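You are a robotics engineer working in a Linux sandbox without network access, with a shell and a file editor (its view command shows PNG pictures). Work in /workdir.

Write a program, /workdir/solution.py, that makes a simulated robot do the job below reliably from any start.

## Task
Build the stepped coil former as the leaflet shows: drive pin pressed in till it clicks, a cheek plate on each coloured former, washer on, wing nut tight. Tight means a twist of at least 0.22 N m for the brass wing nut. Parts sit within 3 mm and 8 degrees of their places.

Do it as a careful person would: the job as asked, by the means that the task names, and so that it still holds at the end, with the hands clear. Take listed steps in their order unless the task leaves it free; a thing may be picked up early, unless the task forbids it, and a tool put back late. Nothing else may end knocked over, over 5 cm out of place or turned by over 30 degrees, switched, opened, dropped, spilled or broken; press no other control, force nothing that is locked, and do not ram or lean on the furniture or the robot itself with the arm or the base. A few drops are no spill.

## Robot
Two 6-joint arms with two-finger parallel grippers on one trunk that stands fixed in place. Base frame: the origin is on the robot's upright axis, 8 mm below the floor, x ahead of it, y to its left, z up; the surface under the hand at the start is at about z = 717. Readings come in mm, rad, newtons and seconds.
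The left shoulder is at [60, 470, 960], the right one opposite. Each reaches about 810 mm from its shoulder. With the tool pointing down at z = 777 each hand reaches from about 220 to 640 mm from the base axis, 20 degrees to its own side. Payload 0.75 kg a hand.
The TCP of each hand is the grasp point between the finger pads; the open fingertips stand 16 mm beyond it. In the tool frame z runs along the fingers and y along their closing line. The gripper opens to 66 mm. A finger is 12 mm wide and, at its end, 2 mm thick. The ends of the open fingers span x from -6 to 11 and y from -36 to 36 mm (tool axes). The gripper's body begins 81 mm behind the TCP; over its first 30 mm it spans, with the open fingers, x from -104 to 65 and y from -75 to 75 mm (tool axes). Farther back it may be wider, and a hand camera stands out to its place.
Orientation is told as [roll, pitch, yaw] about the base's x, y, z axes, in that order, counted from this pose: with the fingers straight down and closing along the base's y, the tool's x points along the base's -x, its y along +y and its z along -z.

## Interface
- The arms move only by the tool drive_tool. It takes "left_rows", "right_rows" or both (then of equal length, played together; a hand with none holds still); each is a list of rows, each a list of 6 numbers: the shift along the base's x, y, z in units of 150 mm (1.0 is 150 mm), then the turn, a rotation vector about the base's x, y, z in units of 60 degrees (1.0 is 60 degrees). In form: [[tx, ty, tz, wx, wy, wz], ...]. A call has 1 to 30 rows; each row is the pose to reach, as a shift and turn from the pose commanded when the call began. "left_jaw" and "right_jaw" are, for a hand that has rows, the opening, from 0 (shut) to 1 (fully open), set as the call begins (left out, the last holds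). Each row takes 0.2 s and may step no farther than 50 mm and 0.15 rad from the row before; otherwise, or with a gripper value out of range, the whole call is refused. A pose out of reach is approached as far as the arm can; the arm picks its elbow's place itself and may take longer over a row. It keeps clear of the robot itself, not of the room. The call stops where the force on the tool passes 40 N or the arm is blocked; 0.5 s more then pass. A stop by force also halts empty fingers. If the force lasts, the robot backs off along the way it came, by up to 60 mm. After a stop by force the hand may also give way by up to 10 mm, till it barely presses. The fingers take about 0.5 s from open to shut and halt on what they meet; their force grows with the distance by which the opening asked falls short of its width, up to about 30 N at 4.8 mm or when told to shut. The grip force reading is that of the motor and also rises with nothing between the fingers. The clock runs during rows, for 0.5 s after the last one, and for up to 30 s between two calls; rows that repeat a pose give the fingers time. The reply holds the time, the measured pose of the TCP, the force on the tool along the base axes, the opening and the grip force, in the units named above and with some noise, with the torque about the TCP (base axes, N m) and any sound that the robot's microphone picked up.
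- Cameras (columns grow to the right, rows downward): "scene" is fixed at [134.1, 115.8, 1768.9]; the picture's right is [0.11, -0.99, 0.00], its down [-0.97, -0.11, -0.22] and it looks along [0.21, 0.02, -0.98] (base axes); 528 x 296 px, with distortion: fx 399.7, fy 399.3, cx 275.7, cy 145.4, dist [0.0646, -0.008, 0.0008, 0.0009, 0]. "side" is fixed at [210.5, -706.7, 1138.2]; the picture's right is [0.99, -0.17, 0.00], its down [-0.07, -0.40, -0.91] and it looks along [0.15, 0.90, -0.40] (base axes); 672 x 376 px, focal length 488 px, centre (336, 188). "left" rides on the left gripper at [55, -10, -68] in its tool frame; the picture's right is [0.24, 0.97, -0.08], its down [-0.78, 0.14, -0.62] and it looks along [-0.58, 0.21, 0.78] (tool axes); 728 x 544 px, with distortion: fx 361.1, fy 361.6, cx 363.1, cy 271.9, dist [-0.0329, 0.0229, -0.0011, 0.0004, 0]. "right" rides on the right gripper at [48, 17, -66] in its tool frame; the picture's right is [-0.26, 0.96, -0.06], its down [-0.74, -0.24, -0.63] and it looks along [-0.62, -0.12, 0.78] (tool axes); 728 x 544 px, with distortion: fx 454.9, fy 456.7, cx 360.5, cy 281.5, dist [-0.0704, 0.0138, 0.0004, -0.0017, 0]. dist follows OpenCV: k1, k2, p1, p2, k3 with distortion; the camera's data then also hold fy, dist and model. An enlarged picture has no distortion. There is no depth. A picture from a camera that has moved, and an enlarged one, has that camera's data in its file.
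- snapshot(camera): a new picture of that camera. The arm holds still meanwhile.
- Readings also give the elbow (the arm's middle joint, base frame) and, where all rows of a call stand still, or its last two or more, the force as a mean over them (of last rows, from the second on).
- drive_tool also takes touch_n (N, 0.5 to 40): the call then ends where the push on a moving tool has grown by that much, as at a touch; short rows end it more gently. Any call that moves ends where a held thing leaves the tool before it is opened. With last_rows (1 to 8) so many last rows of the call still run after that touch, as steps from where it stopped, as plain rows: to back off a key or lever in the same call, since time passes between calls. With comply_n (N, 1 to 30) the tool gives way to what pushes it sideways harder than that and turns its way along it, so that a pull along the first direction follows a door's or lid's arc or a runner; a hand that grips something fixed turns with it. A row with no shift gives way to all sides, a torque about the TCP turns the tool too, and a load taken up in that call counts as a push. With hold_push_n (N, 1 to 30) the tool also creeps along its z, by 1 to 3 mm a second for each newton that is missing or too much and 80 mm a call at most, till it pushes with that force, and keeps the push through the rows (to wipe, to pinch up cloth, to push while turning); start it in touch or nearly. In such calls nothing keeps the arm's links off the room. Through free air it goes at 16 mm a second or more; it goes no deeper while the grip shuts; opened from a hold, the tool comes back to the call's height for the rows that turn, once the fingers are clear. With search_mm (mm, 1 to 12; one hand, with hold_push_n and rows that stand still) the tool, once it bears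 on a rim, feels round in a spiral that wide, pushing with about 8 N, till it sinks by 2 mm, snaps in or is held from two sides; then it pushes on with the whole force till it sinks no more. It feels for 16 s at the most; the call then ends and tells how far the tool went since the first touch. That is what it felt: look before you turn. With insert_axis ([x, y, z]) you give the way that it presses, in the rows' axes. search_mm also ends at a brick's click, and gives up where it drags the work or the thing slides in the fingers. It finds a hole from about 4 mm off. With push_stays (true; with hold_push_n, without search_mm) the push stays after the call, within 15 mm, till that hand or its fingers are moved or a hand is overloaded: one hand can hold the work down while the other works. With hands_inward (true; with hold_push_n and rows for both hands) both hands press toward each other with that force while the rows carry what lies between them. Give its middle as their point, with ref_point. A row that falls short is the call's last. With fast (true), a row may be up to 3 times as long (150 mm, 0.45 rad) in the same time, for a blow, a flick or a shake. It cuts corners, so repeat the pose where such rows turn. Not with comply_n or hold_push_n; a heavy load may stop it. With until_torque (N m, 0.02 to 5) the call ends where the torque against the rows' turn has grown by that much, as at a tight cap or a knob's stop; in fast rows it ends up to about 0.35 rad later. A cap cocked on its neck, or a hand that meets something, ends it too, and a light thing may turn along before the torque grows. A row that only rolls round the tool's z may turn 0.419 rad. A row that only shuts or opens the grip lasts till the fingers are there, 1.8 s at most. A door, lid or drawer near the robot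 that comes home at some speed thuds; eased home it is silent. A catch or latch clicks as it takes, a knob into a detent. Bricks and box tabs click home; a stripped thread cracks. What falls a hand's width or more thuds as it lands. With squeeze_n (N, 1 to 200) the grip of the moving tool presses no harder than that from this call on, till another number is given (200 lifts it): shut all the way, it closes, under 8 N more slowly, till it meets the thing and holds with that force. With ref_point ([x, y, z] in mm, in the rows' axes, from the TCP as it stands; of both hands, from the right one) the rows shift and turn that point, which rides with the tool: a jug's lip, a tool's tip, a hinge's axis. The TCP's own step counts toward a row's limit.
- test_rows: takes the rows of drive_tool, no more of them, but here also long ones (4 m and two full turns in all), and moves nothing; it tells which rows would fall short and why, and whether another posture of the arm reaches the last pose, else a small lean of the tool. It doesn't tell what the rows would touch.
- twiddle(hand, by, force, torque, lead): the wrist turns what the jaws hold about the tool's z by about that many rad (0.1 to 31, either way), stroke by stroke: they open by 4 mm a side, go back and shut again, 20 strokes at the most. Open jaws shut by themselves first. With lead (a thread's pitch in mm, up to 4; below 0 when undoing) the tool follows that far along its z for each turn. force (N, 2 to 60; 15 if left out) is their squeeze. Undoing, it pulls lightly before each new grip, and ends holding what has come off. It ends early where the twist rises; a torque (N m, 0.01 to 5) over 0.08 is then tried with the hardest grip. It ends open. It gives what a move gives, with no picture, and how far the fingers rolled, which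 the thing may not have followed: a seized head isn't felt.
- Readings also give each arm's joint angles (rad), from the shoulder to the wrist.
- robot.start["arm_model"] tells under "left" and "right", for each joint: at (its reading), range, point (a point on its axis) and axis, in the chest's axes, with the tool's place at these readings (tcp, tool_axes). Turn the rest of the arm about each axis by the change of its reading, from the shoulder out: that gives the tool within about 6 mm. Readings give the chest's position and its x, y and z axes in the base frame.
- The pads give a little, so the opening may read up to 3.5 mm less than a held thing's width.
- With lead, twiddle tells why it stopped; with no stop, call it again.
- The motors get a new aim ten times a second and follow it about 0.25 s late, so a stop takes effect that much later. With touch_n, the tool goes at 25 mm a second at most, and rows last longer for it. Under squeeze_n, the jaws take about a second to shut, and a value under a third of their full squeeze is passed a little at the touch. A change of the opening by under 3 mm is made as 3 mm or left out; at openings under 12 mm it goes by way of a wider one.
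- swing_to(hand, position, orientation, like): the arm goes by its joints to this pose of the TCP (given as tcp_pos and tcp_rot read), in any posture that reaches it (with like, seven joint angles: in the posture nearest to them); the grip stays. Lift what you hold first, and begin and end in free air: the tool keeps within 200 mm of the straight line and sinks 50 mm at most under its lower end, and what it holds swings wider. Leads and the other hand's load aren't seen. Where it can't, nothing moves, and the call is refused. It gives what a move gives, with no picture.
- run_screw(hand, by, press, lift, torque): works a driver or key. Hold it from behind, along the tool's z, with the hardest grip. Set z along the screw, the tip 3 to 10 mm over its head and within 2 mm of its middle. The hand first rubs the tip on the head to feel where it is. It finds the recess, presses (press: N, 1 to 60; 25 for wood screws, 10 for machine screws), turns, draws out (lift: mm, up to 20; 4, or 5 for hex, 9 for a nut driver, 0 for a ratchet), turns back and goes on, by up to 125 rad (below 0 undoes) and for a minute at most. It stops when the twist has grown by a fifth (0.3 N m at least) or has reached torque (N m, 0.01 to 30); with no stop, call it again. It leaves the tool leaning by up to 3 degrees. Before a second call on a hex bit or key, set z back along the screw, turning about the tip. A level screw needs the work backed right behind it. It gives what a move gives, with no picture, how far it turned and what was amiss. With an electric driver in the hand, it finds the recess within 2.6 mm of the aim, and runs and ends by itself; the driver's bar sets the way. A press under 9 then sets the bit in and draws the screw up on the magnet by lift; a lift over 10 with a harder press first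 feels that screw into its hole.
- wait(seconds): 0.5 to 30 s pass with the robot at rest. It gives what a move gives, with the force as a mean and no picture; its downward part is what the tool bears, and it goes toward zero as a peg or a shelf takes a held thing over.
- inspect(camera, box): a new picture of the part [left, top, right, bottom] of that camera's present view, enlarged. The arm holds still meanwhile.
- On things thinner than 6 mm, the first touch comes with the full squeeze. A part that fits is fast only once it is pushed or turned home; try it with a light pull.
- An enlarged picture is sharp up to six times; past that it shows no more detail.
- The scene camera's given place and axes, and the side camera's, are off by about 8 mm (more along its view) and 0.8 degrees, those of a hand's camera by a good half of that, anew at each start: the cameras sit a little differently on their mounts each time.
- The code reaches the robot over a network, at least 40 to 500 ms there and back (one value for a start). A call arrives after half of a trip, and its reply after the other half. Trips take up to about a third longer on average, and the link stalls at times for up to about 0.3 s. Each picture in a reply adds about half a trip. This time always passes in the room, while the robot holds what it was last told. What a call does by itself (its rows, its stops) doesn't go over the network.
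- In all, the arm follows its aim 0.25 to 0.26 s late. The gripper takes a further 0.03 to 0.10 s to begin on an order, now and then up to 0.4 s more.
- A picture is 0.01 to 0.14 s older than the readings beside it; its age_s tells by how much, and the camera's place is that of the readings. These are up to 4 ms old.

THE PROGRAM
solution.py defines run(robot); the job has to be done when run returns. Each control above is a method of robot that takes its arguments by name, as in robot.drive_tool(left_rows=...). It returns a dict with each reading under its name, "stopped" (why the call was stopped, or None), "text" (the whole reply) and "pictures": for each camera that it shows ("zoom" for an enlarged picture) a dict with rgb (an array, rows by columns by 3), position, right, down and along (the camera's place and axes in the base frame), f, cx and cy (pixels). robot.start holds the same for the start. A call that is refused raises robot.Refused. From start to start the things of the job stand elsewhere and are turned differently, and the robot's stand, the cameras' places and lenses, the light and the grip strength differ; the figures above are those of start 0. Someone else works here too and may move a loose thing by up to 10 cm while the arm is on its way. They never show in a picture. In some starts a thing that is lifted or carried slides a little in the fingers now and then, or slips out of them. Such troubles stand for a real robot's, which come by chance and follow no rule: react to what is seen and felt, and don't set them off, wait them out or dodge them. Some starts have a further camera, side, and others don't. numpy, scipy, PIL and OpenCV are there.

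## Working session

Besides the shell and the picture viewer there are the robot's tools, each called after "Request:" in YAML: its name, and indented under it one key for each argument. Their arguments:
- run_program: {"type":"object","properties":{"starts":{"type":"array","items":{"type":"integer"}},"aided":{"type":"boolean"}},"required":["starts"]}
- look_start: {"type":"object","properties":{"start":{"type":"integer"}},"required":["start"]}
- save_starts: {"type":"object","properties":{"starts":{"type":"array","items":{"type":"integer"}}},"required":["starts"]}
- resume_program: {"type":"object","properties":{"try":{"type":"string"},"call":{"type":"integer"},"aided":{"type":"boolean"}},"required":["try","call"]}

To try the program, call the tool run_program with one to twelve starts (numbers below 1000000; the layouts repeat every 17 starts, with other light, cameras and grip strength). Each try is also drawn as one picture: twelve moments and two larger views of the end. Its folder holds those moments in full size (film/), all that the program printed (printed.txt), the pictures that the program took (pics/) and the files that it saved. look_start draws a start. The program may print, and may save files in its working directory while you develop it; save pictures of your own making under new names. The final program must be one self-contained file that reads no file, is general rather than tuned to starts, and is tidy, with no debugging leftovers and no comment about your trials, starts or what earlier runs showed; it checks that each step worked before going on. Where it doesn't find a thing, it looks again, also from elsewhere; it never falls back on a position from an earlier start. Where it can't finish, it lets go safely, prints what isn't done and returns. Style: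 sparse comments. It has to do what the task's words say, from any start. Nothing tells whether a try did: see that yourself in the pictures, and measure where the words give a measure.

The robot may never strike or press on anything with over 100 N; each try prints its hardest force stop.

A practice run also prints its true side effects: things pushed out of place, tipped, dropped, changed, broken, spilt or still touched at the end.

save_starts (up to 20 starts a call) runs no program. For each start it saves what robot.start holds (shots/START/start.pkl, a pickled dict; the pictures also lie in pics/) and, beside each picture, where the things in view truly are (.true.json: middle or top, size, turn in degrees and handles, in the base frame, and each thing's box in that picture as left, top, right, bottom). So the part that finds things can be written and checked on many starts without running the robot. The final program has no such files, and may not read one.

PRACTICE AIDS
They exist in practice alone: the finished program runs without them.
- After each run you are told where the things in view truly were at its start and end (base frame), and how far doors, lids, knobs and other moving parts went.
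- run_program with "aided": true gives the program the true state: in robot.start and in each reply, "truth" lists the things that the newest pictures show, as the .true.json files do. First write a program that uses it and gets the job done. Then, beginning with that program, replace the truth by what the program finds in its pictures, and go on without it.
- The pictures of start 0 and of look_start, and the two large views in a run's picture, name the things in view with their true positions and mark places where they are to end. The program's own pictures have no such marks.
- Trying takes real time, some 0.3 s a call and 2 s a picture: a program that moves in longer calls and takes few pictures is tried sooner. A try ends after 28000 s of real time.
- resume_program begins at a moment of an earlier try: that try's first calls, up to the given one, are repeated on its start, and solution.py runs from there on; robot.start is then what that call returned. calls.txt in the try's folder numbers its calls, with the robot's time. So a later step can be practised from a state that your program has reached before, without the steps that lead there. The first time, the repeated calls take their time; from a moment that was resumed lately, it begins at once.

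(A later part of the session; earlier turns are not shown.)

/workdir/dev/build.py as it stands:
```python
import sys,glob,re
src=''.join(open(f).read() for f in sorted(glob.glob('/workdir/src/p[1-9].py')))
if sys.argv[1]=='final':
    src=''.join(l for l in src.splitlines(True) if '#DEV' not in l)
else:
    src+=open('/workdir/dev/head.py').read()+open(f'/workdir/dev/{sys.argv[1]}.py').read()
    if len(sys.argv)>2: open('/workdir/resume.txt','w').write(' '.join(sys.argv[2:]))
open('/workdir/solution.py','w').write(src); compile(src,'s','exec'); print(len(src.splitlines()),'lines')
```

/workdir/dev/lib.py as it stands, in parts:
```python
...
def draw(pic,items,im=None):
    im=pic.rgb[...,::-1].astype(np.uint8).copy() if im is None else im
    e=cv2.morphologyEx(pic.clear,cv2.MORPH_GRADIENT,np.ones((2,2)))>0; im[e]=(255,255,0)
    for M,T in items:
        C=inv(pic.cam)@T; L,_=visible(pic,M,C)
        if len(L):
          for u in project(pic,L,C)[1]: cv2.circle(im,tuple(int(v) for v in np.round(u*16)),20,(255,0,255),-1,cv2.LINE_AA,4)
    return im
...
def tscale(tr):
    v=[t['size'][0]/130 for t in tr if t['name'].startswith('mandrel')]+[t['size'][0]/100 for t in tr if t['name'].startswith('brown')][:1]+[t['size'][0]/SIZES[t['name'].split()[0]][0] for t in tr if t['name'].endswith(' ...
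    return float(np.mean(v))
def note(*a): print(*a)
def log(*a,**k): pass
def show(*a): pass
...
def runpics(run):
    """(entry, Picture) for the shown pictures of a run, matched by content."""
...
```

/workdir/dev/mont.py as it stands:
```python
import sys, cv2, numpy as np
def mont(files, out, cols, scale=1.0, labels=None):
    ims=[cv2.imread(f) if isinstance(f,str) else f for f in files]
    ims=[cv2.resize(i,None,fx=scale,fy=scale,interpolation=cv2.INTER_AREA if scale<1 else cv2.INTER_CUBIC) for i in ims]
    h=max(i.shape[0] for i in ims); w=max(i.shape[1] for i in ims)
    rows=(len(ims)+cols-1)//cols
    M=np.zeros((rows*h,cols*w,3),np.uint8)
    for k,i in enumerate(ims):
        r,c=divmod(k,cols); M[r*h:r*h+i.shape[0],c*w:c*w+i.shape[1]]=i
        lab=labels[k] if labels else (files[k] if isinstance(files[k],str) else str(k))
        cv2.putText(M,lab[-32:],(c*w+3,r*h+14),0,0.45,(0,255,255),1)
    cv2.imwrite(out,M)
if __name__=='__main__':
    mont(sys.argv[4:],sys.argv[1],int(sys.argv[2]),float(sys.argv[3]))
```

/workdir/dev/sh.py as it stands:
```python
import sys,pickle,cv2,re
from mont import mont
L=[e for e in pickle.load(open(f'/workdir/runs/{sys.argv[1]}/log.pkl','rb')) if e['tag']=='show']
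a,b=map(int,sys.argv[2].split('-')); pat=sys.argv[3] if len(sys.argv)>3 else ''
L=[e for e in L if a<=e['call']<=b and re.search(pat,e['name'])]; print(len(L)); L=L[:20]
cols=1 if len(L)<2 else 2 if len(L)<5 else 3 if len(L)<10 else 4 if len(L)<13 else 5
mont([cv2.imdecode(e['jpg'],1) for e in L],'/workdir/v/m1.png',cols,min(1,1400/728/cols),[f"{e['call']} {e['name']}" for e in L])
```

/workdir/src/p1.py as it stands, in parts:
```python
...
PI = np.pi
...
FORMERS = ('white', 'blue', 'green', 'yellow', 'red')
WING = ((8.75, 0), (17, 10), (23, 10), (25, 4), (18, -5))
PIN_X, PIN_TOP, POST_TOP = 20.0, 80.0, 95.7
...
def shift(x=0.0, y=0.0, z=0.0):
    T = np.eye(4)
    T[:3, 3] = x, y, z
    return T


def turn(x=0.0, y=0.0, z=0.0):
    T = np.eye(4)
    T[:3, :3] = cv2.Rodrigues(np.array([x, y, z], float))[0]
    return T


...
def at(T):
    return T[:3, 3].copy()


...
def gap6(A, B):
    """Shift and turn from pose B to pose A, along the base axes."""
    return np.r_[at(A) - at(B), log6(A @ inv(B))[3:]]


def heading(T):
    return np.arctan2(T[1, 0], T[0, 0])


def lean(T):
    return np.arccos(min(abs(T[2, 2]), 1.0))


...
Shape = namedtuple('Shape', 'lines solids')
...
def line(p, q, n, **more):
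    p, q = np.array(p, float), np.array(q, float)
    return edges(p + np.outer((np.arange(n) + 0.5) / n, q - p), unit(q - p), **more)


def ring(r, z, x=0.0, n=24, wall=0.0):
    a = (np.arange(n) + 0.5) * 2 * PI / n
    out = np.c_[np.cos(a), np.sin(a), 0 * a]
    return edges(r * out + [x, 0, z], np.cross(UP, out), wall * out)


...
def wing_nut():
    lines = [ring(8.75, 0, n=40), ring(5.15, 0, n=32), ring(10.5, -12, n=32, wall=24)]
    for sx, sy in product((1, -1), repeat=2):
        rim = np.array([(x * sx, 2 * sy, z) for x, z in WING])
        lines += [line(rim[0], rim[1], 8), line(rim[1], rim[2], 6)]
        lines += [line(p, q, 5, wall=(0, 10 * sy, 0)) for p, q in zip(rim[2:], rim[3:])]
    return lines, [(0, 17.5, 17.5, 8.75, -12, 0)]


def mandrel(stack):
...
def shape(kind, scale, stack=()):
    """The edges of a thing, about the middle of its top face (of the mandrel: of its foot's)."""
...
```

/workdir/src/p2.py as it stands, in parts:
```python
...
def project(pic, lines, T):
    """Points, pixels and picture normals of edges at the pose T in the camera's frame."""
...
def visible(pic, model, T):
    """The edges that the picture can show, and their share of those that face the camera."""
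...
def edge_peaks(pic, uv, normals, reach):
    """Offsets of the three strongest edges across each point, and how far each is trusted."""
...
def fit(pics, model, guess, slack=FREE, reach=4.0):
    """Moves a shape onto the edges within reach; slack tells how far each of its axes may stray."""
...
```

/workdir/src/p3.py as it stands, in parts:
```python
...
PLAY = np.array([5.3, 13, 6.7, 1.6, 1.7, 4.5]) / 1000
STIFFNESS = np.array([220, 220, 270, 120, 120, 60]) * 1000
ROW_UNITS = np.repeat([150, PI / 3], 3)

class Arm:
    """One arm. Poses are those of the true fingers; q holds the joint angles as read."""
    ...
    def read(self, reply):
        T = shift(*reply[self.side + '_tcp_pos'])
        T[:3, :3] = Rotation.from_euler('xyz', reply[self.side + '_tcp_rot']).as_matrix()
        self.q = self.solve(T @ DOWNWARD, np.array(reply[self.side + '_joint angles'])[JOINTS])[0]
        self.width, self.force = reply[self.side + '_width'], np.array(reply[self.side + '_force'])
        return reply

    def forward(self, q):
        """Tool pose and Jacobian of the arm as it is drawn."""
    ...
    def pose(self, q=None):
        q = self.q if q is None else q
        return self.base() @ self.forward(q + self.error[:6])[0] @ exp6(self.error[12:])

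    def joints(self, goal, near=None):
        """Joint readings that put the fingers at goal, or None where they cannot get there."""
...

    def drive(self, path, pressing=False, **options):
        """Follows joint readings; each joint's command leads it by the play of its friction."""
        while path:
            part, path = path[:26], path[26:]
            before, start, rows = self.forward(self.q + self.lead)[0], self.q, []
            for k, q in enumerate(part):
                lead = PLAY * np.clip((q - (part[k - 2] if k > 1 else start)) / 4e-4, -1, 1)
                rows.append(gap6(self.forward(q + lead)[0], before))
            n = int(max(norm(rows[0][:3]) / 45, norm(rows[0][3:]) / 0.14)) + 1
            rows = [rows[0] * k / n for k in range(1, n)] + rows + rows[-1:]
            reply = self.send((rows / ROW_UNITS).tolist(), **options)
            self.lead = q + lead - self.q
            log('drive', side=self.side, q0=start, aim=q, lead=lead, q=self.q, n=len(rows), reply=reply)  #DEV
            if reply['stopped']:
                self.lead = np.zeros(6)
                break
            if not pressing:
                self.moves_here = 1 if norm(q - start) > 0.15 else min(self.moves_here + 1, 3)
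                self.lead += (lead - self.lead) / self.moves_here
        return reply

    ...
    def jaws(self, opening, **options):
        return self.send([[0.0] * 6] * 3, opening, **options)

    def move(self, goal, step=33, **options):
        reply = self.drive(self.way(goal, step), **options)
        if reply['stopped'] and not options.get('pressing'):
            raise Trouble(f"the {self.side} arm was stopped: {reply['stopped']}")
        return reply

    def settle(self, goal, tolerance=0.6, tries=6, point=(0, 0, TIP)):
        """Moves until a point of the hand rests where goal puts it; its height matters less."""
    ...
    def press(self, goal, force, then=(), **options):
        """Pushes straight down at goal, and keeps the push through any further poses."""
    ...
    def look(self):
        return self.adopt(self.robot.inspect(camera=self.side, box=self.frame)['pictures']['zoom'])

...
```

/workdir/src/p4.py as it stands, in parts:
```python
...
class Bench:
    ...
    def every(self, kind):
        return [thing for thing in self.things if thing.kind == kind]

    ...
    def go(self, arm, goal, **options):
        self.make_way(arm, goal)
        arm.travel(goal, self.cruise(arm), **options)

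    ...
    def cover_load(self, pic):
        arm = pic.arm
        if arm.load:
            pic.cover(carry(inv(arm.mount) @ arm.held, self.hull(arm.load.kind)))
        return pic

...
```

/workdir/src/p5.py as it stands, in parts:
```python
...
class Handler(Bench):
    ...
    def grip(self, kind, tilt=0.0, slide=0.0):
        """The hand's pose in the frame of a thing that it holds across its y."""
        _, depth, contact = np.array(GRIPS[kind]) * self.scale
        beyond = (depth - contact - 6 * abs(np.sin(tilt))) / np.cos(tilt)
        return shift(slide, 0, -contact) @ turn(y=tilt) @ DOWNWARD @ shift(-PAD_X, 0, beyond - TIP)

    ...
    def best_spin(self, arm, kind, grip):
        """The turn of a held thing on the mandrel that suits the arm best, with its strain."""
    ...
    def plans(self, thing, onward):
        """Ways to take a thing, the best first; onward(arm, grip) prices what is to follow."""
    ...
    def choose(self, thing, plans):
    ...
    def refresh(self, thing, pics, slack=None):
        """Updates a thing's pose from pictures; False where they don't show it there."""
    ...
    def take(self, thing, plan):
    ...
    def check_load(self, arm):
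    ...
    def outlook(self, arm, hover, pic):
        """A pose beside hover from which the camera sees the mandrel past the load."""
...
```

View /workdir/v/m2.png

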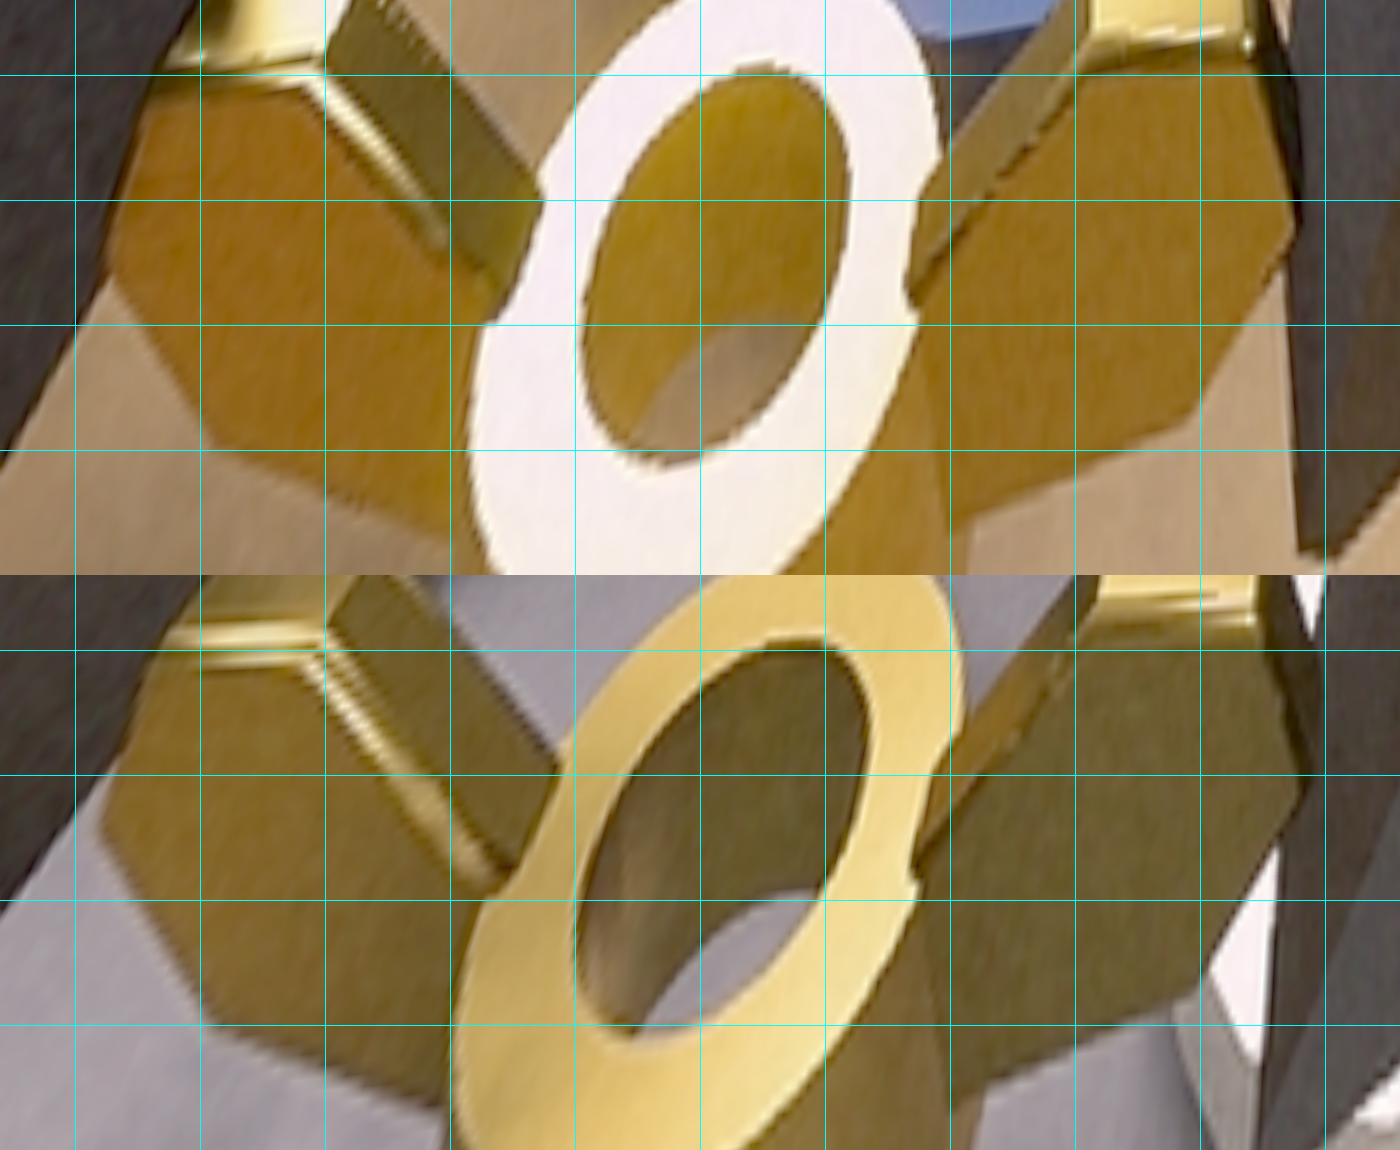

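```bash
cd /workdir/dev && cat > u9.py <<'EOF'
from lib import *
for n in range(20):
    tr=json.load(open(glob.glob(f'/workdir/shots/{n}/pics/*scene*.true.json')[0]))['things']; sc=tscale(tr)
    V=globals().setdefault('V',[]); V+=[np.array(t['size'])/sc for t in tr if 'nut' in t['name']]
print(np.mean(V,0))
s=0.9791
P=[(e,p) for r in('025_start6','027_start6','028_start6') for e,p in runpics(r)]
board=[p for e,p in P if e['name'].startswith('nut')]; T0=[e['poses'][0] for e,p in P if e['name'].startswith('nut')][0]; T0[2,3]=729.3
groups=[[board,T0,(3,3,.05,.002,.002,.1)]]
for r,k,sp in(('027_start6',4,PI/2),('025_start6',4,0),('028_start6',4,0)):
    for e,p in [(e,p) for e,p in runpics(r) if e['name'].startswith('held')][:k]: groups.append([[p],e['poses'][0]@turn(z=sp),(3,3,3,.05,.05,.05)])
names='top bore foot height half x0 z0 x1 z1 x2 x3 z3 x4 z4 z5'.split()
g=np.array([9,5.3,10.6,12,2,8.8,1,16,10,23,25,3.5,20.5,-4.5,-8.3])
def model(g):
    top,bore,foot,height,half,x0,z0,x1,z1,x2,x3,z3,x4,z4,z5=g
    lines=[ring(top,0,n=40),ring(bore,0,n=32),ring(foot,-height,n=32,wall=24)]
    for sx,sy in product((1,-1),repeat=2):
        rim=np.array([(x*sx,half*sy,z) for x,z in((x0,z0),(x1,z1),(x2,z1),(x3,z3),(x4,z4),(11,z5))])
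        lines+=[line(rim[0],rim[1],8),line(rim[1],rim[2],6)]+[line(p,q,5,wall=(0,10*sy,0)) for p,q in zip(rim[2:],rim[3:])]
    return Shape(np.vstack(lines)*np.r_[[s]*3,[1]*6,s],np.array([(0,2*top,2*top,top,-height,0)])*s)
def score(g,keep=False):
    M=model(g); tot=0; Q=[]
    for G in groups:
        f=fit(G[0],M,G[1],G[2],0.8); Q.append(f.quality)
        if keep: G[1]=f.pose
        for p in G[0]:
            C=inv(p.cam)@f.pose; L,_=visible(p,M,C); _,uv,n=project(p,L,C); off,tr=edge_peaks(p,uv,n,4); tot+=np.mean((tr*(np.exp(-off**2/2/0.7**2)+0.5*np.exp(-off**2/8))).max(1))
    if keep: print(np.array(Q))
    return tot
best=score(g,True); best=score(g,True)
for step in(0.4,0.2,0.2,0.1,0.1,0.05):
    for i in range(len(g)):
        for sg in(1,-1):
            ok=False
            while True:
                h=g.copy(); h[i]+=sg*step; v=score(h)
                if v>best: best,g,ok=v,h,True
                else: break
            if ok: break
    best=score(g,True); print(round(best,2),dict(zip(names,g.round(2).tolist())))
ims=[cv2.resize(draw(G[0][0],[(model(g),G[1])])[150:390,220:540],None,fx=1.4,fy=1.4,interpolation=cv2.INTER_CUBIC) for G in groups[1::2]]
mont(ims,'/workdir/v/m2.png',3,1,['']*6)
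EOF
time python3 u9.py
```

```text
[49.98 21.03 21.96]
[0.82 0.78 0.71 0.74 0.81 0.79 0.75 0.76 0.81 0.76 0.72 0.75 0.74]
[0.82 0.8  0.73 0.74 0.81 0.79 0.76 0.76 0.81 0.76 0.71 0.74 0.74]
[0.84 0.88 0.88 0.91 0.89 0.85 0.88 0.85 0.89 0.86 0.86 0.85 0.9 ]
20.36 {'top': 9.0, 'bore': 5.3, 'foot': 10.6, 'height': 12.4, 'half': 1.6, 'x0': 8.8, 'z0': 1.0, 'x1': 16.0, 'z1': 10.4, 'x2': 22.2, 'x3': 25.0, 'z3': 3.1, 'x4': 20.5, 'z4': -4.5, 'z5': -10.3}
[0.86 0.9  0.91 0.93 0.91 0.85 0.88 0.84 0.88 0.87 0.88 0.85 0.88]
20.55 {'top': 9.0, 'bore': 5.3, 'foot': 10.6, 'height': 12.2, 'half': 1.6, 'x0': 8.8, 'z0': 1.0, 'x1': 16.2, 'z1': 10.2, 'x2': 22.2, 'x3': 24.8, 'z3': 2.9, 'x4': 20.5, 'z4': -4.5, 'z5': -9.9}
[0.87 0.89 0.9  0.92 0.91 0.86 0.89 0.82 0.88 0.85 0.88 0.84 0.89]
20.58 {'top': 9.0, 'bore': 5.3, 'foot': 10.6, 'height': 12.0, 'half': 1.6, 'x0': 8.8, 'z0': 1.0, 'x1': 16.2, 'z1': 10.2, 'x2': 22.2, 'x3': 24.8, 'z3': 2.9, 'x4': 20.5, 'z4': -4.5, 'z5': -9.9}
[0.87 0.92 0.91 0.92 0.9  0.86 0.88 0.83 0.88 0.85 0.87 0.84 0.89]
20.61 {'top': 9.0, 'bore': 5.3, 'foot': 10.6, 'height': 12.1, 'half': 1.6, 'x0': 8.8, 'z0': 1.0, 'x1': 16.1, 'z1': 10.2, 'x2': 22.2, 'x3': 24.7, 'z3': 3.0, 'x4': 20.5, 'z4': -4.5, 'z5': -9.9}
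[0.87 0.9  0.91 0.92 0.89 0.86 0.89 0.83 0.88 0.85 0.88 0.85 0.89]
20.65 {'top': 9.0, 'bore': 5.3, 'foot': 10.6, 'height': 12.0, 'half': 1.6, 'x0': 8.9, 'z0': 1.1, 'x1': 16.1, 'z1': 10.2, 'x2': 22.2, 'x3': 24.7, 'z3': 2.9, 'x4': 20.4, 'z4': -4.6, 'z5': -9.9}
[0.87 0.91 0.91 0.92 0.89 0.86 0.89 0.82 0.88 0.85 0.88 0.85 0.89]
20.65 {'top': 9.0, 'bore': 5.3, 'foot': 10.6, 'height': 12.05, 'half': 1.6, 'x0': 8.9, 'z0': 1.1, 'x1': 16.1, 'z1': 10.2, 'x2': 22.2, 'x3': 24.7, 'z3': 2.9, 'x4': 20.4, 'z4': -4.6, 'z5': -9.9}
real	0m57.141s
user	0m56.743s
sys	0m0.408s
```

```bash
cd /workdir && python3 - <<'EOF'
p='src/p1.py'; s=open(p).read()
s=s.replace("WING = ((8.75, 0), (17, 10), (23, 10), (25, 4), (18, -5))","WING = ((8.9, 1.1), (16.1, 10.2), (22.2, 10.2), (24.7, 2.9), (20.4, -4.6), (11, -9.9))")
s=s.replace("ring(8.75, 0, n=40), ring(5.15, 0, n=32), ring(10.5, -12","ring(9, 0, n=40), ring(5.3, 0, n=32), ring(10.55, -12").replace("(x * sx, 2 * sy, z)","(x * sx, 1.6 * sy, z)").replace("(0, 17.5, 17.5, 8.75, -12, 0)","(0, 18, 18, 9, -12, 0)")
open(p,'w').write(s)
EOF
cd dev; cat > u10.py <<'EOF'
from lib import *
for run,srun in (('008_start6','008_start6'),('023_start6','008_start6'),('008_start0','008_start0'),('008_start5','008_start5')):
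    LL=pickle.load(open(f'/workdir/runs/{run}/log.pkl','rb'))
    st=pickle.loads([e for e in pickle.load(open(f'/workdir/runs/{srun}/log.pkl','rb')) if e['tag']=='state'][0]['st'])
    arms={}
    for d in st['arms']: a=Arm.__new__(Arm); a.__dict__.update(d); arms[a.side]=a
    for side,a in arms.items():
        print(run,side,a.error[:6]*1000)
        L=[e for e in LL if e['tag']=='drive' and e['side']==side]; E1=[];E2=[]
        for p,e in zip(L,L[1:]):
            if norm(e['aim']-e['q0'])<0.4: continue
            q0=e['q0']+p['lead']; row=gap6(a.forward(e['aim']+e['lead'])[0],a.forward(q0)[0]); q1=e['q']+e['lead']
            def err(F): A=F(q0); P=turn(*row[3:])@A; P[:3,3]=at(A)+row[:3]; return gap6(F(q1),P)*[1,1,1,1e3,1e3,1e3]
            E1.append(err(lambda q:a.forward(q)[0])); E2.append(err(a.pose))
        print(len(E1),'drawn',np.sqrt(np.mean(np.square(E1),0)),'true',np.sqrt(np.mean(np.square(E2),0)))
EOF
python3 u10.py
```

```text
008_start6 left [  7.58   3.62  -0.6  -13.29  25.86 -19.93]
11 drawn [ 1.62  1.97  6.95 15.68 18.9   6.26] true [ 2.21  4.33  6.71 33.22 33.46 10.39]
008_start6 right [ -6.4   -4.12   0.11  11.28  48.33 -62.71]
12 drawn [ 0.71  1.9   5.14 17.49 16.83  5.99] true [ 2.26  5.01  3.81 44.33 43.64 11.62]
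023_start6 left [  7.58   3.62  -0.6  -13.29  25.86 -19.93]
4 drawn [ 0.91  2.05  8.11 14.04 25.26  5.01] true [ 0.91  4.13  8.71 29.16 41.93  7.86]
023_start6 right [ -6.4   -4.12   0.11  11.28  48.33 -62.71]
7 drawn [ 0.99  2.9   8.45 36.26 27.33  3.19] true [ 4.3   9.49  8.21 92.4  71.41  2.83]
008_start0 left [-11.02  -4.72   1.27  29.31  14.62 -24.78]
11 drawn [ 1.22  2.07  7.55 18.46 15.6   7.62] true [ 2.11  4.75  6.53 30.85 29.77 13.73]
008_start0 right [  1.36  -2.87   6.88  15.29 -15.52  39.32]
12 drawn [ 0.85  1.4   5.19 17.79 17.7   7.22] true [ 1.86  1.27  4.38 16.92 12.27  7.12]
008_start5 left [ 19.03  -2.89   1.25 -25.92 -43.57  18.68]
11 drawn [ 0.64  2.1   6.7  18.56 14.31  5.4 ] true [ 4.19  4.05  9.12 21.29 17.78 10.96]
008_start5 right [-18.79   8.07   1.67  21.77  22.92  20.63]
12 drawn [ 1.46  1.8   5.8  17.55 18.33  6.72] true [ 3.29  4.43  6.19 35.6  36.54 13.11]
```

```bash
cd /workdir/dev; cat > u10.py <<'EOF'
from lib import *
from scipy.optimize import least_squares
D={}
for run,srun in (('008_start6','008_start6'),('023_start6','008_start6'),('019_start6','008_start6'),('008_start0','008_start0'),('008_start5','008_start5')):
    LL=pickle.load(open(f'/workdir/runs/{run}/log.pkl','rb'))
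    st=pickle.loads([e for e in pickle.load(open(f'/workdir/runs/{srun}/log.pkl','rb')) if e['tag']=='state'][0]['st'])
    for d in st['arms']:
        a=Arm.__new__(Arm); a.__dict__.update(d)
        L=[e for e in LL if e['tag']=='drive' and e['side']==a.side]
        for p,e in zip(L,L[1:]):
            if norm(e['aim']-e['q0'])<0.3: continue
            q0=e['q0']+p['lead']; row=gap6(a.forward(e['aim']+e['lead'])[0],a.forward(q0)[0]); D.setdefault((srun,a.side),[]).append((a,q0,row,e['q']+e['lead']))
def res(x,data,mode):
    out=[]
    for a,q0,row,q1 in data:
        def F(q):
            T,J=a.forward(q); g=J[2]*1e-3
            if mode==0: b=x
            elif mode==1: b=np.r_[0,x[0]*g[1],x[1]*g[2],x[2]*g[3],x[3]*g[4],0]
            elif mode==2: b=np.r_[0,x[0]*g[1]+x[4],x[1]*g[2]+x[5],x[2]*g[3],x[3]*g[4]+x[6],0]
            elif mode==3: b=x[0]*J[2]/STIFFNESS*100
            return a.forward(q+b)[0]
        A=F(q0); P=turn(*row[3:])@A; P[:3,3]=at(A)+row[:3]; out.append(gap6(F(q1),P)*[1,1,1,250,250,250])
    return np.ravel(out)
D['all']=sum(D.values(),[])
for k,data in D.items():
    for mode,n in((0,6),(1,4),(2,7),(3,1)):
        if k!='all' and mode==2: continue
        r=least_squares(res,np.zeros(n),args=(data,mode),loss='soft_l1'); print(k,len(data),mode,r.x*1000,np.sqrt(np.mean(r.fun.reshape(-1,6)**2,0))*[1,1,1,4,4,4])
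EOF
python3 u10.py
```

```text
('008_start6', 'left') 17 0 [    6.13   -36.46     2.17     0.37     3.5  -1541.92] [ 1.73  1.42  2.03  7.28 12.32  4.84]
('008_start6', 'left') 17 1 [ 54.3   15.69  39.27 -42.57] [1.34 0.6  2.29 4.78 7.07 4.55]
('008_start6', 'left') 17 3 [100.17] [ 1.92  0.89  2.8   4.92 10.55  3.83]
('008_start6', 'right') 34 0 [   7.78  -35.9     5.98   -1.3    -2.02 1203.46] [0.8  1.38 1.77 5.85 6.97 3.5 ]
('008_start6', 'right') 34 1 [ 50.37  20.42  37.19 -28.89] [0.85 1.1  1.68 3.93 4.75 3.61]
('008_start6', 'right') 34 3 [93.17] [1.16 1.19 1.92 5.46 6.29 3.63]
('008_start0', 'left') 11 0 [  10.97  -39.36    6.14   -4.11    4.58 -318.7 ] [ 1.25  1.94  2.01 10.87  8.86  4.63]
('008_start0', 'left') 11 1 [ 61.55   6.72  46.69 -19.91] [1.2  1.06 2.35 5.56 4.37 4.07]
('008_start0', 'left') 11 3 [104.62] [1.52 1.1  3.34 7.58 9.1  4.15]
('008_start0', 'right') 12 0 [   5.91  -37.88    2.16    0.83    6.96 -697.14] [1.22 1.55 1.22 5.36 7.9  3.61]
('008_start0', 'right') 12 1 [57.85  7.12 63.36  5.78] [1.14 0.95 1.52 2.77 3.39 3.57]
('008_start0', 'right') 12 3 [92.49] [1.62 0.84 2.29 5.55 6.36 3.71]
('008_start5', 'left') 11 0 [   9.5   -35.37   10.04   -3.54   -1.54 -434.12] [0.9  1.94 1.93 9.72 8.21 4.33]
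('008_start5', 'left') 11 1 [ 52.18  14.51   1.72 -20.35] [0.72 0.99 2.41 4.51 3.98 4.51]
('008_start5', 'left') 11 3 [97.97] [1.45 0.85 2.95 6.53 7.98 4.48]
('008_start5', 'right') 12 0 [   3.24  -40.05    1.75   -0.85    9.27 -339.42] [1.49 1.79 1.21 6.39 8.66 3.16]
('008_start5', 'right') 12 1 [ 56.56   8.05  35.82 -15.75] [1.51 1.06 1.63 2.6  4.2  3.39]
('008_start5', 'right') 12 3 [95.21] [2.28 1.23 2.27 5.46 7.14 4.  ]
all 97 0 [  7.46 -36.91   4.15  -1.22   2.69 624.54] [1.23 1.56 1.79 7.42 8.93 4.01]
all 97 1 [ 54.79  12.97  36.33 -21.03] [1.12 1.   1.97 4.09 5.05 3.92]
all 97 2 [ 71.41 -54.54  45.16  42.52  12.87 -19.99  -3.98] [1.07 0.93 1.86 3.92 4.5  3.86]
all 97 3 [95.71] [1.6  1.06 2.54 5.74 7.84 3.91]
```

```bash
cd /workdir && python3 - <<'EOF'
p='src/p3.py'; s=open(p).read()
s=s.replace("ROW_UNITS =","SAG = np.array([0, 55, 13, 36, -21, 0]) / 1e6\nROW_UNITS =",1)
s=s.replace("    def drive(self, path",'''    def command(self, q):
        """The pose to ask for, so that the arm sags to these joint readings."""
        return self.forward(q + SAG * self.forward(q)[1][2])[0]

    def drive(self, path''')
s=s.replace("self.forward(self.q + self.lead)[0], self.q, []","self.command(self.q + self.lead), self.q, []").replace("gap6(self.forward(q + lead)[0], before)","gap6(self.command(q + lead), before)")
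open(p,'w').write(s)
EOF
cat > dev/e11.py <<'EOF'
Job=Handler
def extra(r): return [l for l in r['text'].splitlines() if not l.startswith(('left_','right_','chest','clock','right joints','left joints'))]
def main(j):
    thing=j.every('nut')[0]; kind='nut'; s=j.scale; j.seat=lambda k: shift(z=95*s)
    plan=j.choose(thing,j.plans(thing,lambda a,g:j.best_spin(a,kind,g)[0]+(np.inf if lean(g)>0.01 else 0))); arm=plan.arm
    pic=j.cover_load(j.take(thing,plan))
    def hand(h,a): return j.mandrel.pose@shift(z=(POST_TOP+12)*s+h)@turn(z=a)@inv(arm.held)
    def where(): T=inv(j.mandrel.pose)@arm.pose()@arm.held; return np.r_[at(T)-[0,0,(POST_TOP+12)*s],lean(T)*57,heading(T)]
    A=np.arange(0,2*PI,0.05); Q=np.array([(arm.joints(hand(0,a)) if arm.joints(hand(0,a)) is not None else np.full(6,9))[5] for a in A])
    sg=np.sign(np.median(np.diff(Q))); a0=A[np.argmin(abs(Q-sg*2.6))]
    T=j.outlook(arm,hand(15,a0),pic); j.go(arm,T); j.refresh(j.mandrel,[j.cover_load(j.check_load(arm))])
    arm.move(hand(6,a0),10,pressing=True); j.check_load(arm); arm.settle(hand(2.5,a0),0.5,6,at(arm.held))
    arm.move(hand(-4,a0),2,pressing=True); note('TRY',where(),arm.force)
    def see(guess):
        thing.pose=j.mandrel.pose@shift(z=at(inv(j.mandrel.pose)@guess)[2])@turn(z=heading(inv(j.mandrel.pose)@guess)); pic=j.look(arm)
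        fs=[fit([pic],j.shape('nut'),thing.pose@shift(z=z)@turn(z=t),(0.3,0.3,1.5,0.02,0.02,0.2),2) for z in (0,2) for t in (0,.15,-.15,.3,-.3)]; f=max(fs,key=lambda f:f.quality); thing.pose=f.pose; show('nut',pic,[(j.shape('nut'),f.pose)])
        T=inv(j.mandrel.pose)@thing.pose; note('NUT',f.quality,at(T)-[0,0,(POST_TOP+12)*s],lean(T)*57,heading(T),arm.width); return T
    see(arm.pose()@arm.held)
    r=arm.press(hand(where()[2],a0),2); note('press',where(),arm.force,extra(r)); see(arm.pose()@arm.held)
    a=a0
    r=arm.press(hand(where()[2],a),0); note(where())
    arm.jaws(66); arm.load=None
    T=see(thing.pose); arm.held=inv(shift(z=6)@j.grip('nut'))
    for k in range(5):
        h=T[2,3]-(POST_TOP+12)*s; b=a0-(a0-heading(T))%PI
        if abs(a-b)>0.1: arm.drive([arm.joints(hand(h,t),None) for t in np.linspace(a,b,int(abs(a-b)/0.12)+2)]); note('back',where())
        arm.settle(hand(h,b),0.6,4); arm.jaws(28)
        a=b
        for m in range(4):
            path=[arm.joints(hand(h,a-t)) for t in np.arange(1,11)*0.1]
            if any(q is None for q in path): break
            r=arm.drive(path,pressing=True,until_torque=0.15); a-=1; note('push',where(),arm.force,r[arm.side+'_ft_torque'],extra(r))
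        arm.jaws(66); T=see(j.mandrel.pose@shift(0,0,T[2,3]-0.5)@turn(z=a+1.05))
EOF
python3 dev/build.py e11 008_start6 46
```

```text
1093 lines
```

Request:
resume_program:
  try: "008_start6"
  call: 46

```text
start 6: the program ran to its end; ended at 340 s after 82 calls; force stops 0; side effects: the hand isn't clear of former nut; picture: runs/029_start6/film.png
truly, at the start (base frame, mm): mandrel foot middle [357.0, 19.0, 771.0], turned -92.0 degrees; white former middle [299.0, -100.0, 724.0], turned 89.0 degrees; brown cheek plate middle [360.0, 350.0, 728.0], turned -1.0 degrees; blue former middle [382.0, -117.0, 724.0], turned -115.0 degrees; brown cheek plate middle [358.0, 256.0, 728.0], turned -1.0 degrees; green former middle [258.0, -235.0, 724.0], turned -119.0 degrees; brown cheek plate middle [357.0, 162.0, 728.0], turned -1.0 degrees; yellow former middle [267.0, -380.0, 721.0], turned -90.0 degrees; brown cheek plate middle [240.0, 349.0, 728.0], turned -14.0 degrees; red former middle [341.0, -245.0, 724.0], turned -161.0 degrees; brown cheek plate middle [240.0, 261.0, 728.0], turned 175.0 degrees; wide washer middle [236.0, 163.0, 727.0], turned -92.0 degrees; drive pin middle [235.0, -319.0, 764.0], turned 154.0 degrees; brass wing nut middle [352.0, -182.0, 729.0], turned -27.0 degrees; former board middle [302.0, -231.0, 725.0], turned -98.0 degrees; coil former leaflet middle [650.0, -46.0, 844.0], turned -91.0 degrees
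truly, at the end (base frame, mm): mandrel foot middle [357.0, 19.0, 771.0], turned -92.0 degrees; white former middle [299.0, -100.0, 724.0], turned 89.0 degrees; brown cheek plate middle [360.0, 350.0, 728.0], turned -1.0 degrees; blue former middle [382.0, -117.0, 724.0], turned -115.0 degrees; brown cheek plate middle [358.0, 256.0, 728.0], turned -1.0 degrees; green former middle [258.0, -235.0, 724.0], turned -119.0 degrees; brown cheek plate middle [357.0, 162.0, 728.0], turned -1.0 degrees; yellow former middle [267.0, -380.0, 721.0], turned -90.0 degrees; brown cheek plate middle [240.0, 349.0, 728.0], turned -14.0 degrees; red former middle [341.0, -245.0, 724.0], turned -161.0 degrees; brown cheek plate middle [240.0, 261.0, 728.0], turned 175.0 degrees; wide washer middle [236.0, 163.0, 727.0], turned -92.0 degrees; drive pin middle [235.0, -320.0, 764.0], turned 154.0 degrees; brass wing nut middle [357.0, 19.0, 839.0], turned 176.0 degrees; cheek board middle [298.0, 257.0, 718.0], turned -91.0 degrees; former board middle [302.0, -231.0, 725.0], turned -98.0 degrees
```

```bash
cd /workdir && R=$(ls -d runs/* | tail -1); echo $R; grep -v -e settle $R/notes.txt | cut -c1-200 | head -230; cd dev; python3 sh.py $(basename $R) 47-300
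```

```text
runs/029_start6
47 plan nut 1.147 right tilt 0.0 33.582 0
51 refresh nut 0.885 1.0 [-0.25 -0.3  -0.47 -0.03  0.    1.29]
53 refresh nut 0.845 1.0 [ 0.05 -0.03 -0.2  -0.08 -0.01 -0.25]
57 at grip [ 0.46  0.11  0.77 -0.    0.    0.01]
58 width 19.6 19.582
60 held nut 0.847 0.929 [ 0.17  0.01  0.85  0.32 -0.9  -0.59] w 19.6
66 held nut 0.854 0.929 [ 0.02  0.03 -0.01  0.02 -0.46  0.33] w 19.6
66 refresh mandrel 0.91 0.856 [-0.12  0.17  0.19 -0.06  0.08  0.07]
68 held nut 0.803 0.929 [ 0.07 -0.03 -0.1  -0.06 -0.02 -0.07] w 19.6
70 TRY [ 0.41  0.28 -1.44  0.11 -0.98] [-4.2 -6.6  5.3]
71 NUT 0.842 [ 0.14 -0.07 -2.36] 1.083 -0.843 19.4
72 press [ 0.17  0.58 -4.16  0.17 -0.98] [1.  0.5 2.2] []
73 NUT 0.839 [ 0.25 -0.05 -2.59] 1.035 -0.843 19.6
74 [-0.03  0.24 -4.15  0.13 -0.98]
76 NUT 0.87 [-0.02 -0.32 -2.27] 0.943 -0.84 65.9
77 back [ 1.66 -1.   -3.58  0.14  2.3 ]
81 push [-1.13  0.42  0.3   0.21  1.3 ] [ 6.5 11.2 -1. ] [-0.1, -0.03, 0.11] []
82 push [-0.15  0.71  0.76  0.42  0.3 ] [ 6.9  9.9 -1.2] [-0.09, 0.0, 0.12] []
84 NUT 0.883 [ 0.14 -0.21 -2.13] 0.497 1.223 65.9
86 back [ 0.07 -0.13 -1.8   0.41 -1.92]
88 push [ 0.53  0.23  0.08  0.1  -2.92] [ -6.7 -12.3   0.5] [0.08, 0.02, 0.13] []
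89 push [-0.6  -1.06 -1.52  0.2   2.37] [ 1.8  5.2 -2.5] [-0.12, 0.01, 0.1] []
90 push [-1.21  0.35 -1.77  0.29  1.36] [ 2.2  4.2 -2. ] [0.09, -0.03, 0.14] []
91 push [-0.2   0.59 -1.67  0.36  0.37] [ 4.5  4.8 -1.6] [0.01, -0.09, 0.09] []
93 NUT 0.906 [ 0.35 -0.2  -2.69] 0.72 1.29 65.9
95 back [ 1.34  0.73 -2.51  0.44 -1.85]
101 push [ 0.78  3.72  1.6   0.76 -2.85] [-3.5 -7.1  2.3] [-0.07, 0.1, 0.1] []
102 push [2.65 3.64 1.69 1.22 2.43] [1.2 2.  1.1] [0.01, 0.07, 0.15] []
103 push [-2.41  1.57  3.05  0.81  1.44] [ 6.3  7.7 -1. ] [-0.09, 0.07, 0.13] []
104 push [-0.36  3.31  1.31  0.71  0.44] [7.  8.7 0.5] [-0.17, 0.01, 0.15] []
106 NUT 0.883 [-0.01 -0.46 -3.46] 1.383 1.407 65.9
108 back [-0.52  0.14 -3.08  0.17 -1.74]
110 push [ 0.69  0.12 -1.75  0.04 -2.74] [-2.9 -4.7  0.1] [-0.01, 0.0, 0.14] []
111 push [-0.25 -1.04 -3.96  0.16  2.55] [ 6.6 11.3 -0.5] [-0.07, -0.01, 0.11] []
112 push [-0.57 -0.57 -3.89  0.16  1.55] [ 2.3  4.  -2. ] [0.1, -0.01, 0.09] []
113 push [-0.58 -1.68 -2.8   0.4   0.55] [-0.5 -0.5 -2.2] [0.03, -0.09, 0.13] []
115 NUT 0.86 [ 0.37 -0.25 -4.3 ] 0.568 1.469 65.9
117 back [-0.91 -0.89 -4.06  0.04 -1.68]
123 push [ 1.4   1.46 -0.54  0.62 -2.67] [ -5.5 -10.5   0. ] [-0.03, 0.0, 0.13] []
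124 push [ 0.67 -0.52 -0.62  0.52  2.62] [2.9 4.9 0.3] [-0.1, 0.07, 0.11] []
125 push [-0.88 -0.43 -1.81  0.41  1.62] [ 6.4 10.9 -0.2] [-0.02, 0.09, 0.11] []
126 push [-0.6  -0.89 -1.57  0.11  0.62] [ 4.1  6.5 -0.9] [-0.03, 0.11, 0.08] []
128 NUT 0.924 [ 0.23 -0.15 -4.98] 0.533 1.542 65.9
128 END t 339.2 cpu 10.619
14
```

```bash
cd /workdir/dev; cat > u11.py <<'EOF'
from lib import *
a,b=map(int,sys.argv[2].split('-'))
for e in pickle.load(open(f'/workdir/runs/{sys.argv[1]}/log.pkl','rb')):
    if e['tag']=='drive' and a<=e['call']<=b: print(e['call'],e['n'],'move',((e['aim']-e['q0'])*1000).round(1),'lead',(e['lead']/PLAY).round(1),'miss',((e['q']-e['aim'])*1000).round(1))
EOF
python3 u11.py 029_start6 77-126; sed -n '95,104p' ../runs/029_start6/calls.txt | cut -c1-330; grep settle ../runs/029_start6/notes.txt | sed -n '8,30p'
```

```text
77 27 move [  -7.7   55.  -139.5    8.1  118.9 3000.5] lead [-1. -1.  1.  1. -1.  1.] miss [  0.2 -13.1  29.7  -0.1 -19.   -3.1]
78 2 move [ -0.2  13.1 -29.7   0.1  19.    3.1] lead [-0.6  1.  -1.   0.3  1.   1. ] miss [-0.1 -3.2 -2.6  0.9  0.7 -2.9]
79 2 move [ 0.1  3.2  2.6 -0.9 -0.7  2.9] lead [ 0.2  1.   1.  -1.  -1.   1. ] miss [ 0.2  1.3 -4.5  0.5  2.7  1.6]
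81 11 move [ -3.8 -23.3  34.6   1.7 -17.2 994.4] lead [-0.7 -1.   1.   0.2 -1.   1. ] miss [  1.6   3.3 -15.   -3.5  10.4  -1.7]
82 11 move [   0.8  -21.7   50.2    1.9  -30.1 1004.3] lead [ 1. -1.  1. -1. -1.  1.] miss [ 1.7 -0.8 -8.7 -7.4  8.8  0.5]
85 27 move [    5.9    34.6   -58.2     1.9    28.3 -2979.9] lead [ 1. -1.  1. -1. -1. -1.] miss [ -1.7   0.4 -10.    4.    4.4  -0.2]
86 10 move [    4.9   -19.7    47.2    -6.1   -25.  -1071.8] lead [ 0.4 -1.   1.  -0.4 -1.  -1. ] miss [  1.    7.2 -15.   -2.2  14.6   4.2]
88 11 move [ -4.   18.  -34.2   8.   11.5 997.7] lead [-1.  1. -1.  1.  1.  1.] miss [-0.7 -1.6 -4.4 -0.4  7.7 -0.1]
89 11 move [ -5.6   3.8   0.    3.6  -5.7 993.4] lead [-1. -1.  1.  1. -1.  1.] miss [ 3.2  2.3 -6.5 -2.8  6.3  2.6]
90 11 move [ -7.1 -18.6  37.7   4.6 -24.  993.2] lead [-0.9 -1.   1.   0.3 -1.   1. ] miss [  2.2   9.2 -19.   -4.8  11.8   4.6]
91 11 move [ -0.2 -28.1  55.2   3.4 -32.  997.6] lead [ 1. -1.  1. -1. -1.  1.] miss [  0.    8.8 -18.5  -2.1  15.5  -1.9]
94 27 move [    7.9    25.8   -44.5    -3.5    16.5 -2981.7] lead [ 1. -1.  1. -1. -1. -1.] miss [-0.9  5.6 -9.4 -1.4 -2.   1.6]
95 10 move [    3.7   -25.5    47.7    -0.5   -19.3 -1074.9] lead [ 0.1 -1.   1.  -0.3 -1.  -1. ] miss [-0.5  2.4 -5.2 -4.7  9.   3.1]
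96 2 move [ 0.5 -2.4  5.2  4.7 -9.  -3.1] lead [ 1. -1.  1.  1. -1. -1.] miss [ 1.4  2.5 -5.   3.3  3.6 -1.2]
97 2 move [-1.4 -2.5  5.  -3.3 -3.6  1.2] lead [-1. -1.  1. -1. -1.  1.] miss [ 1.1 -2.4  5.4  1.9 -7.1 -1.2]
98 2 move [-1.1  2.4 -5.4 -1.9  7.1  1.2] lead [-1.  1. -1. -1.  1.  1.] miss [ 1.2 -2.7 -2.6 -0.5  3.9 -0.9]
99 2 move [-1.2  2.7  2.6  0.5 -3.9  0.9] lead [-1.  1.  1.  1. -1.  1.] miss [-1.  -2.7  1.2  2.3 -4.6 -2.5]
101 11 move [ -1.3  15.6 -37.7  -0.3  14.8 995.6] lead [-1.  1. -1.  1.  1.  1.] miss [ -1.7  -2.4  -9.7 -12.8   7.8  -0.3]
102 11 move [ -4.5   6.    2.7  16.1  -4.2 993.7] lead [-1. -1.  1.  1. -1.  1.] miss [ -2.1  12.4 -38.4 -15.5  40.9  -1.3]
103 11 move [ -2.2 -27.8  67.9  17.4 -57.7 996.7] lead [-1.  -1.   1.   0.4 -1.   1. ] miss [  1.8  29.6 -76.3  -6.   59.5  -6.2]
104 11 move [  -0.3  -48.9  113.3    4.8  -80.3 1008. ] lead [ 1. -1.  1. -1. -1.  1.] miss [ -6.1  21.6 -55.    3.5  45.4 -16.4]
107 27 move [    7.8    12.2    -7.3   -10.1   -10.1 -2920.5] lead [ 1. -1.  1. -1. -1. -1.] miss [ -2.1   4.9 -15.2 -11.4   2.   -2.1]
108 11 move [    4.8   -27.     57.6     9.5   -25.7 -1171. ] lead [-0.4 -1.   1.  -0.1 -1.  -1. ] miss [-0.8  1.1 -3.4  2.7  1.  -0.6]
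110 11 move [  -0.3   21.9  -39.9    1.1   23.2 1007.9] lead [-1.  1. -1.  1.  1.  1.] miss [-1.  -4.9  3.7  0.7  0.9  2.2]
111 11 move [ -5.   11.  -15.4   2.6   5.3 991.3] lead [-1. -1.  1.  1. -1.  1.] miss [ 1.4 -4.4 10.1  1.1 -8.3 -2.8]
112 11 move [ -6.2  -9.2  16.1   1.1  -6.7 997.7] lead [-1.  -1.   1.   0.6 -1.   1. ] miss [ 1.7 -1.4  4.2 -1.  -5.4  2.2]
113 11 move [ -0.9 -18.4  33.8   0.2 -16.  998.8] lead [ 1. -1.  1. -1. -1.  1.] miss [ 5.4  1.3 -4.7 -6.4  6.4  5.9]
116 27 move [    4.3    28.7   -50.3    -0.8    21.7 -2982.2] lead [ 1. -1.  1. -1. -1. -1.] miss [-2.8  3.1 -5.5  5.8  2.4  1.8]
117 10 move [    4.5   -24.1    45.9    -7.1   -25.  -1075.1] lead [-0.6 -1.   1.   0.1 -1.  -1. ] miss [ 2.   2.9 -6.3  0.3  4.2  5.1]
118 2 move [-2.  -2.9  6.3 -0.3 -4.2 -5.1] lead [-1.  -1.   1.  -0.7 -1.  -1. ] miss [-1.8 -1.1  2.6 -1.1  0.8  1.6]
119 2 move [ 1.8  1.1 -2.6  1.1 -0.8 -1.6] lead [ 1.  1. -1.  1. -1. -1.] miss [  1.3  -1.7   3.2  -0.4 -10.7  -3.5]
120 2 move [-1.3  1.7 -3.2  0.4 10.7  3.5] lead [-1.   1.  -1.   0.9  1.   1. ] miss [-2.2 -0.5 -1.3  1.7  2.6 -5.4]
121 2 move [ 2.2  0.5  1.3 -1.7 -2.6  5.4] lead [ 1.  1.  1. -1. -1.  1.] miss [ 1.9 -2.3  7.1 -5.6 -5.   0.1]
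123 11 move [ -3.1  19.9 -47.6   2.5  27.5 999.1] lead [-1.  1. -1.  1.  1.  1.] miss [ -1.2   5.3 -22.7  -5.9  26.6  -3.2]
124 11 move [ -4.7   2.    8.7   9.1 -19.2 996.8] lead [-1.  -0.5  1.   1.  -0.8  1. ] miss [ -0.3   3.7 -19.4   1.6  24.7  -7.3]
125 11 move [  -4.8  -16.3   43.6    0.8  -38.6 1002. ] lead [-1.  -1.   1.   0.7 -1.   1. ] miss [ -1.2   2.6 -13.4   7.1  11.7 -10.5]
126 11 move [   1.6  -22.6   51.7   -7.8  -33.3 1011. ] lead [ 1. -1.  1. -1. -1.  1.] miss [ 1.3 -0.1 -9.   1.5 10.4 -8.2]
95 248.6 s drive_tool
96 250.0 s drive_tool
97 251.2 s drive_tool
98 252.5 s drive_tool
99 253.8 s drive_tool
100 258.0 s drive_tool
101 262.7 s drive_tool
102 265.8 s drive_tool
103 268.9 s drive_tool
104 272.2 s drive_tool
79    settle [-0.   -0.48 -0.63]
86    settle [ 0.14  0.09 -0.33]
95    settle [-0.67  1.41 -0.17]
96    settle [ 1.17 -0.94 -0.05]
97    settle [ 0.71 -0.89  0.21]
98    settle [ 0.4  -0.43 -2.31]
108    settle [-0.16 -0.52 -0.38]
117    settle [ 0.85 -0.96 -0.24]
118    settle [-0.72  1.26  0.15]
119    settle [-0.25 -1.79 -0.05]
120    settle [-0.69  0.61 -0.64]
```

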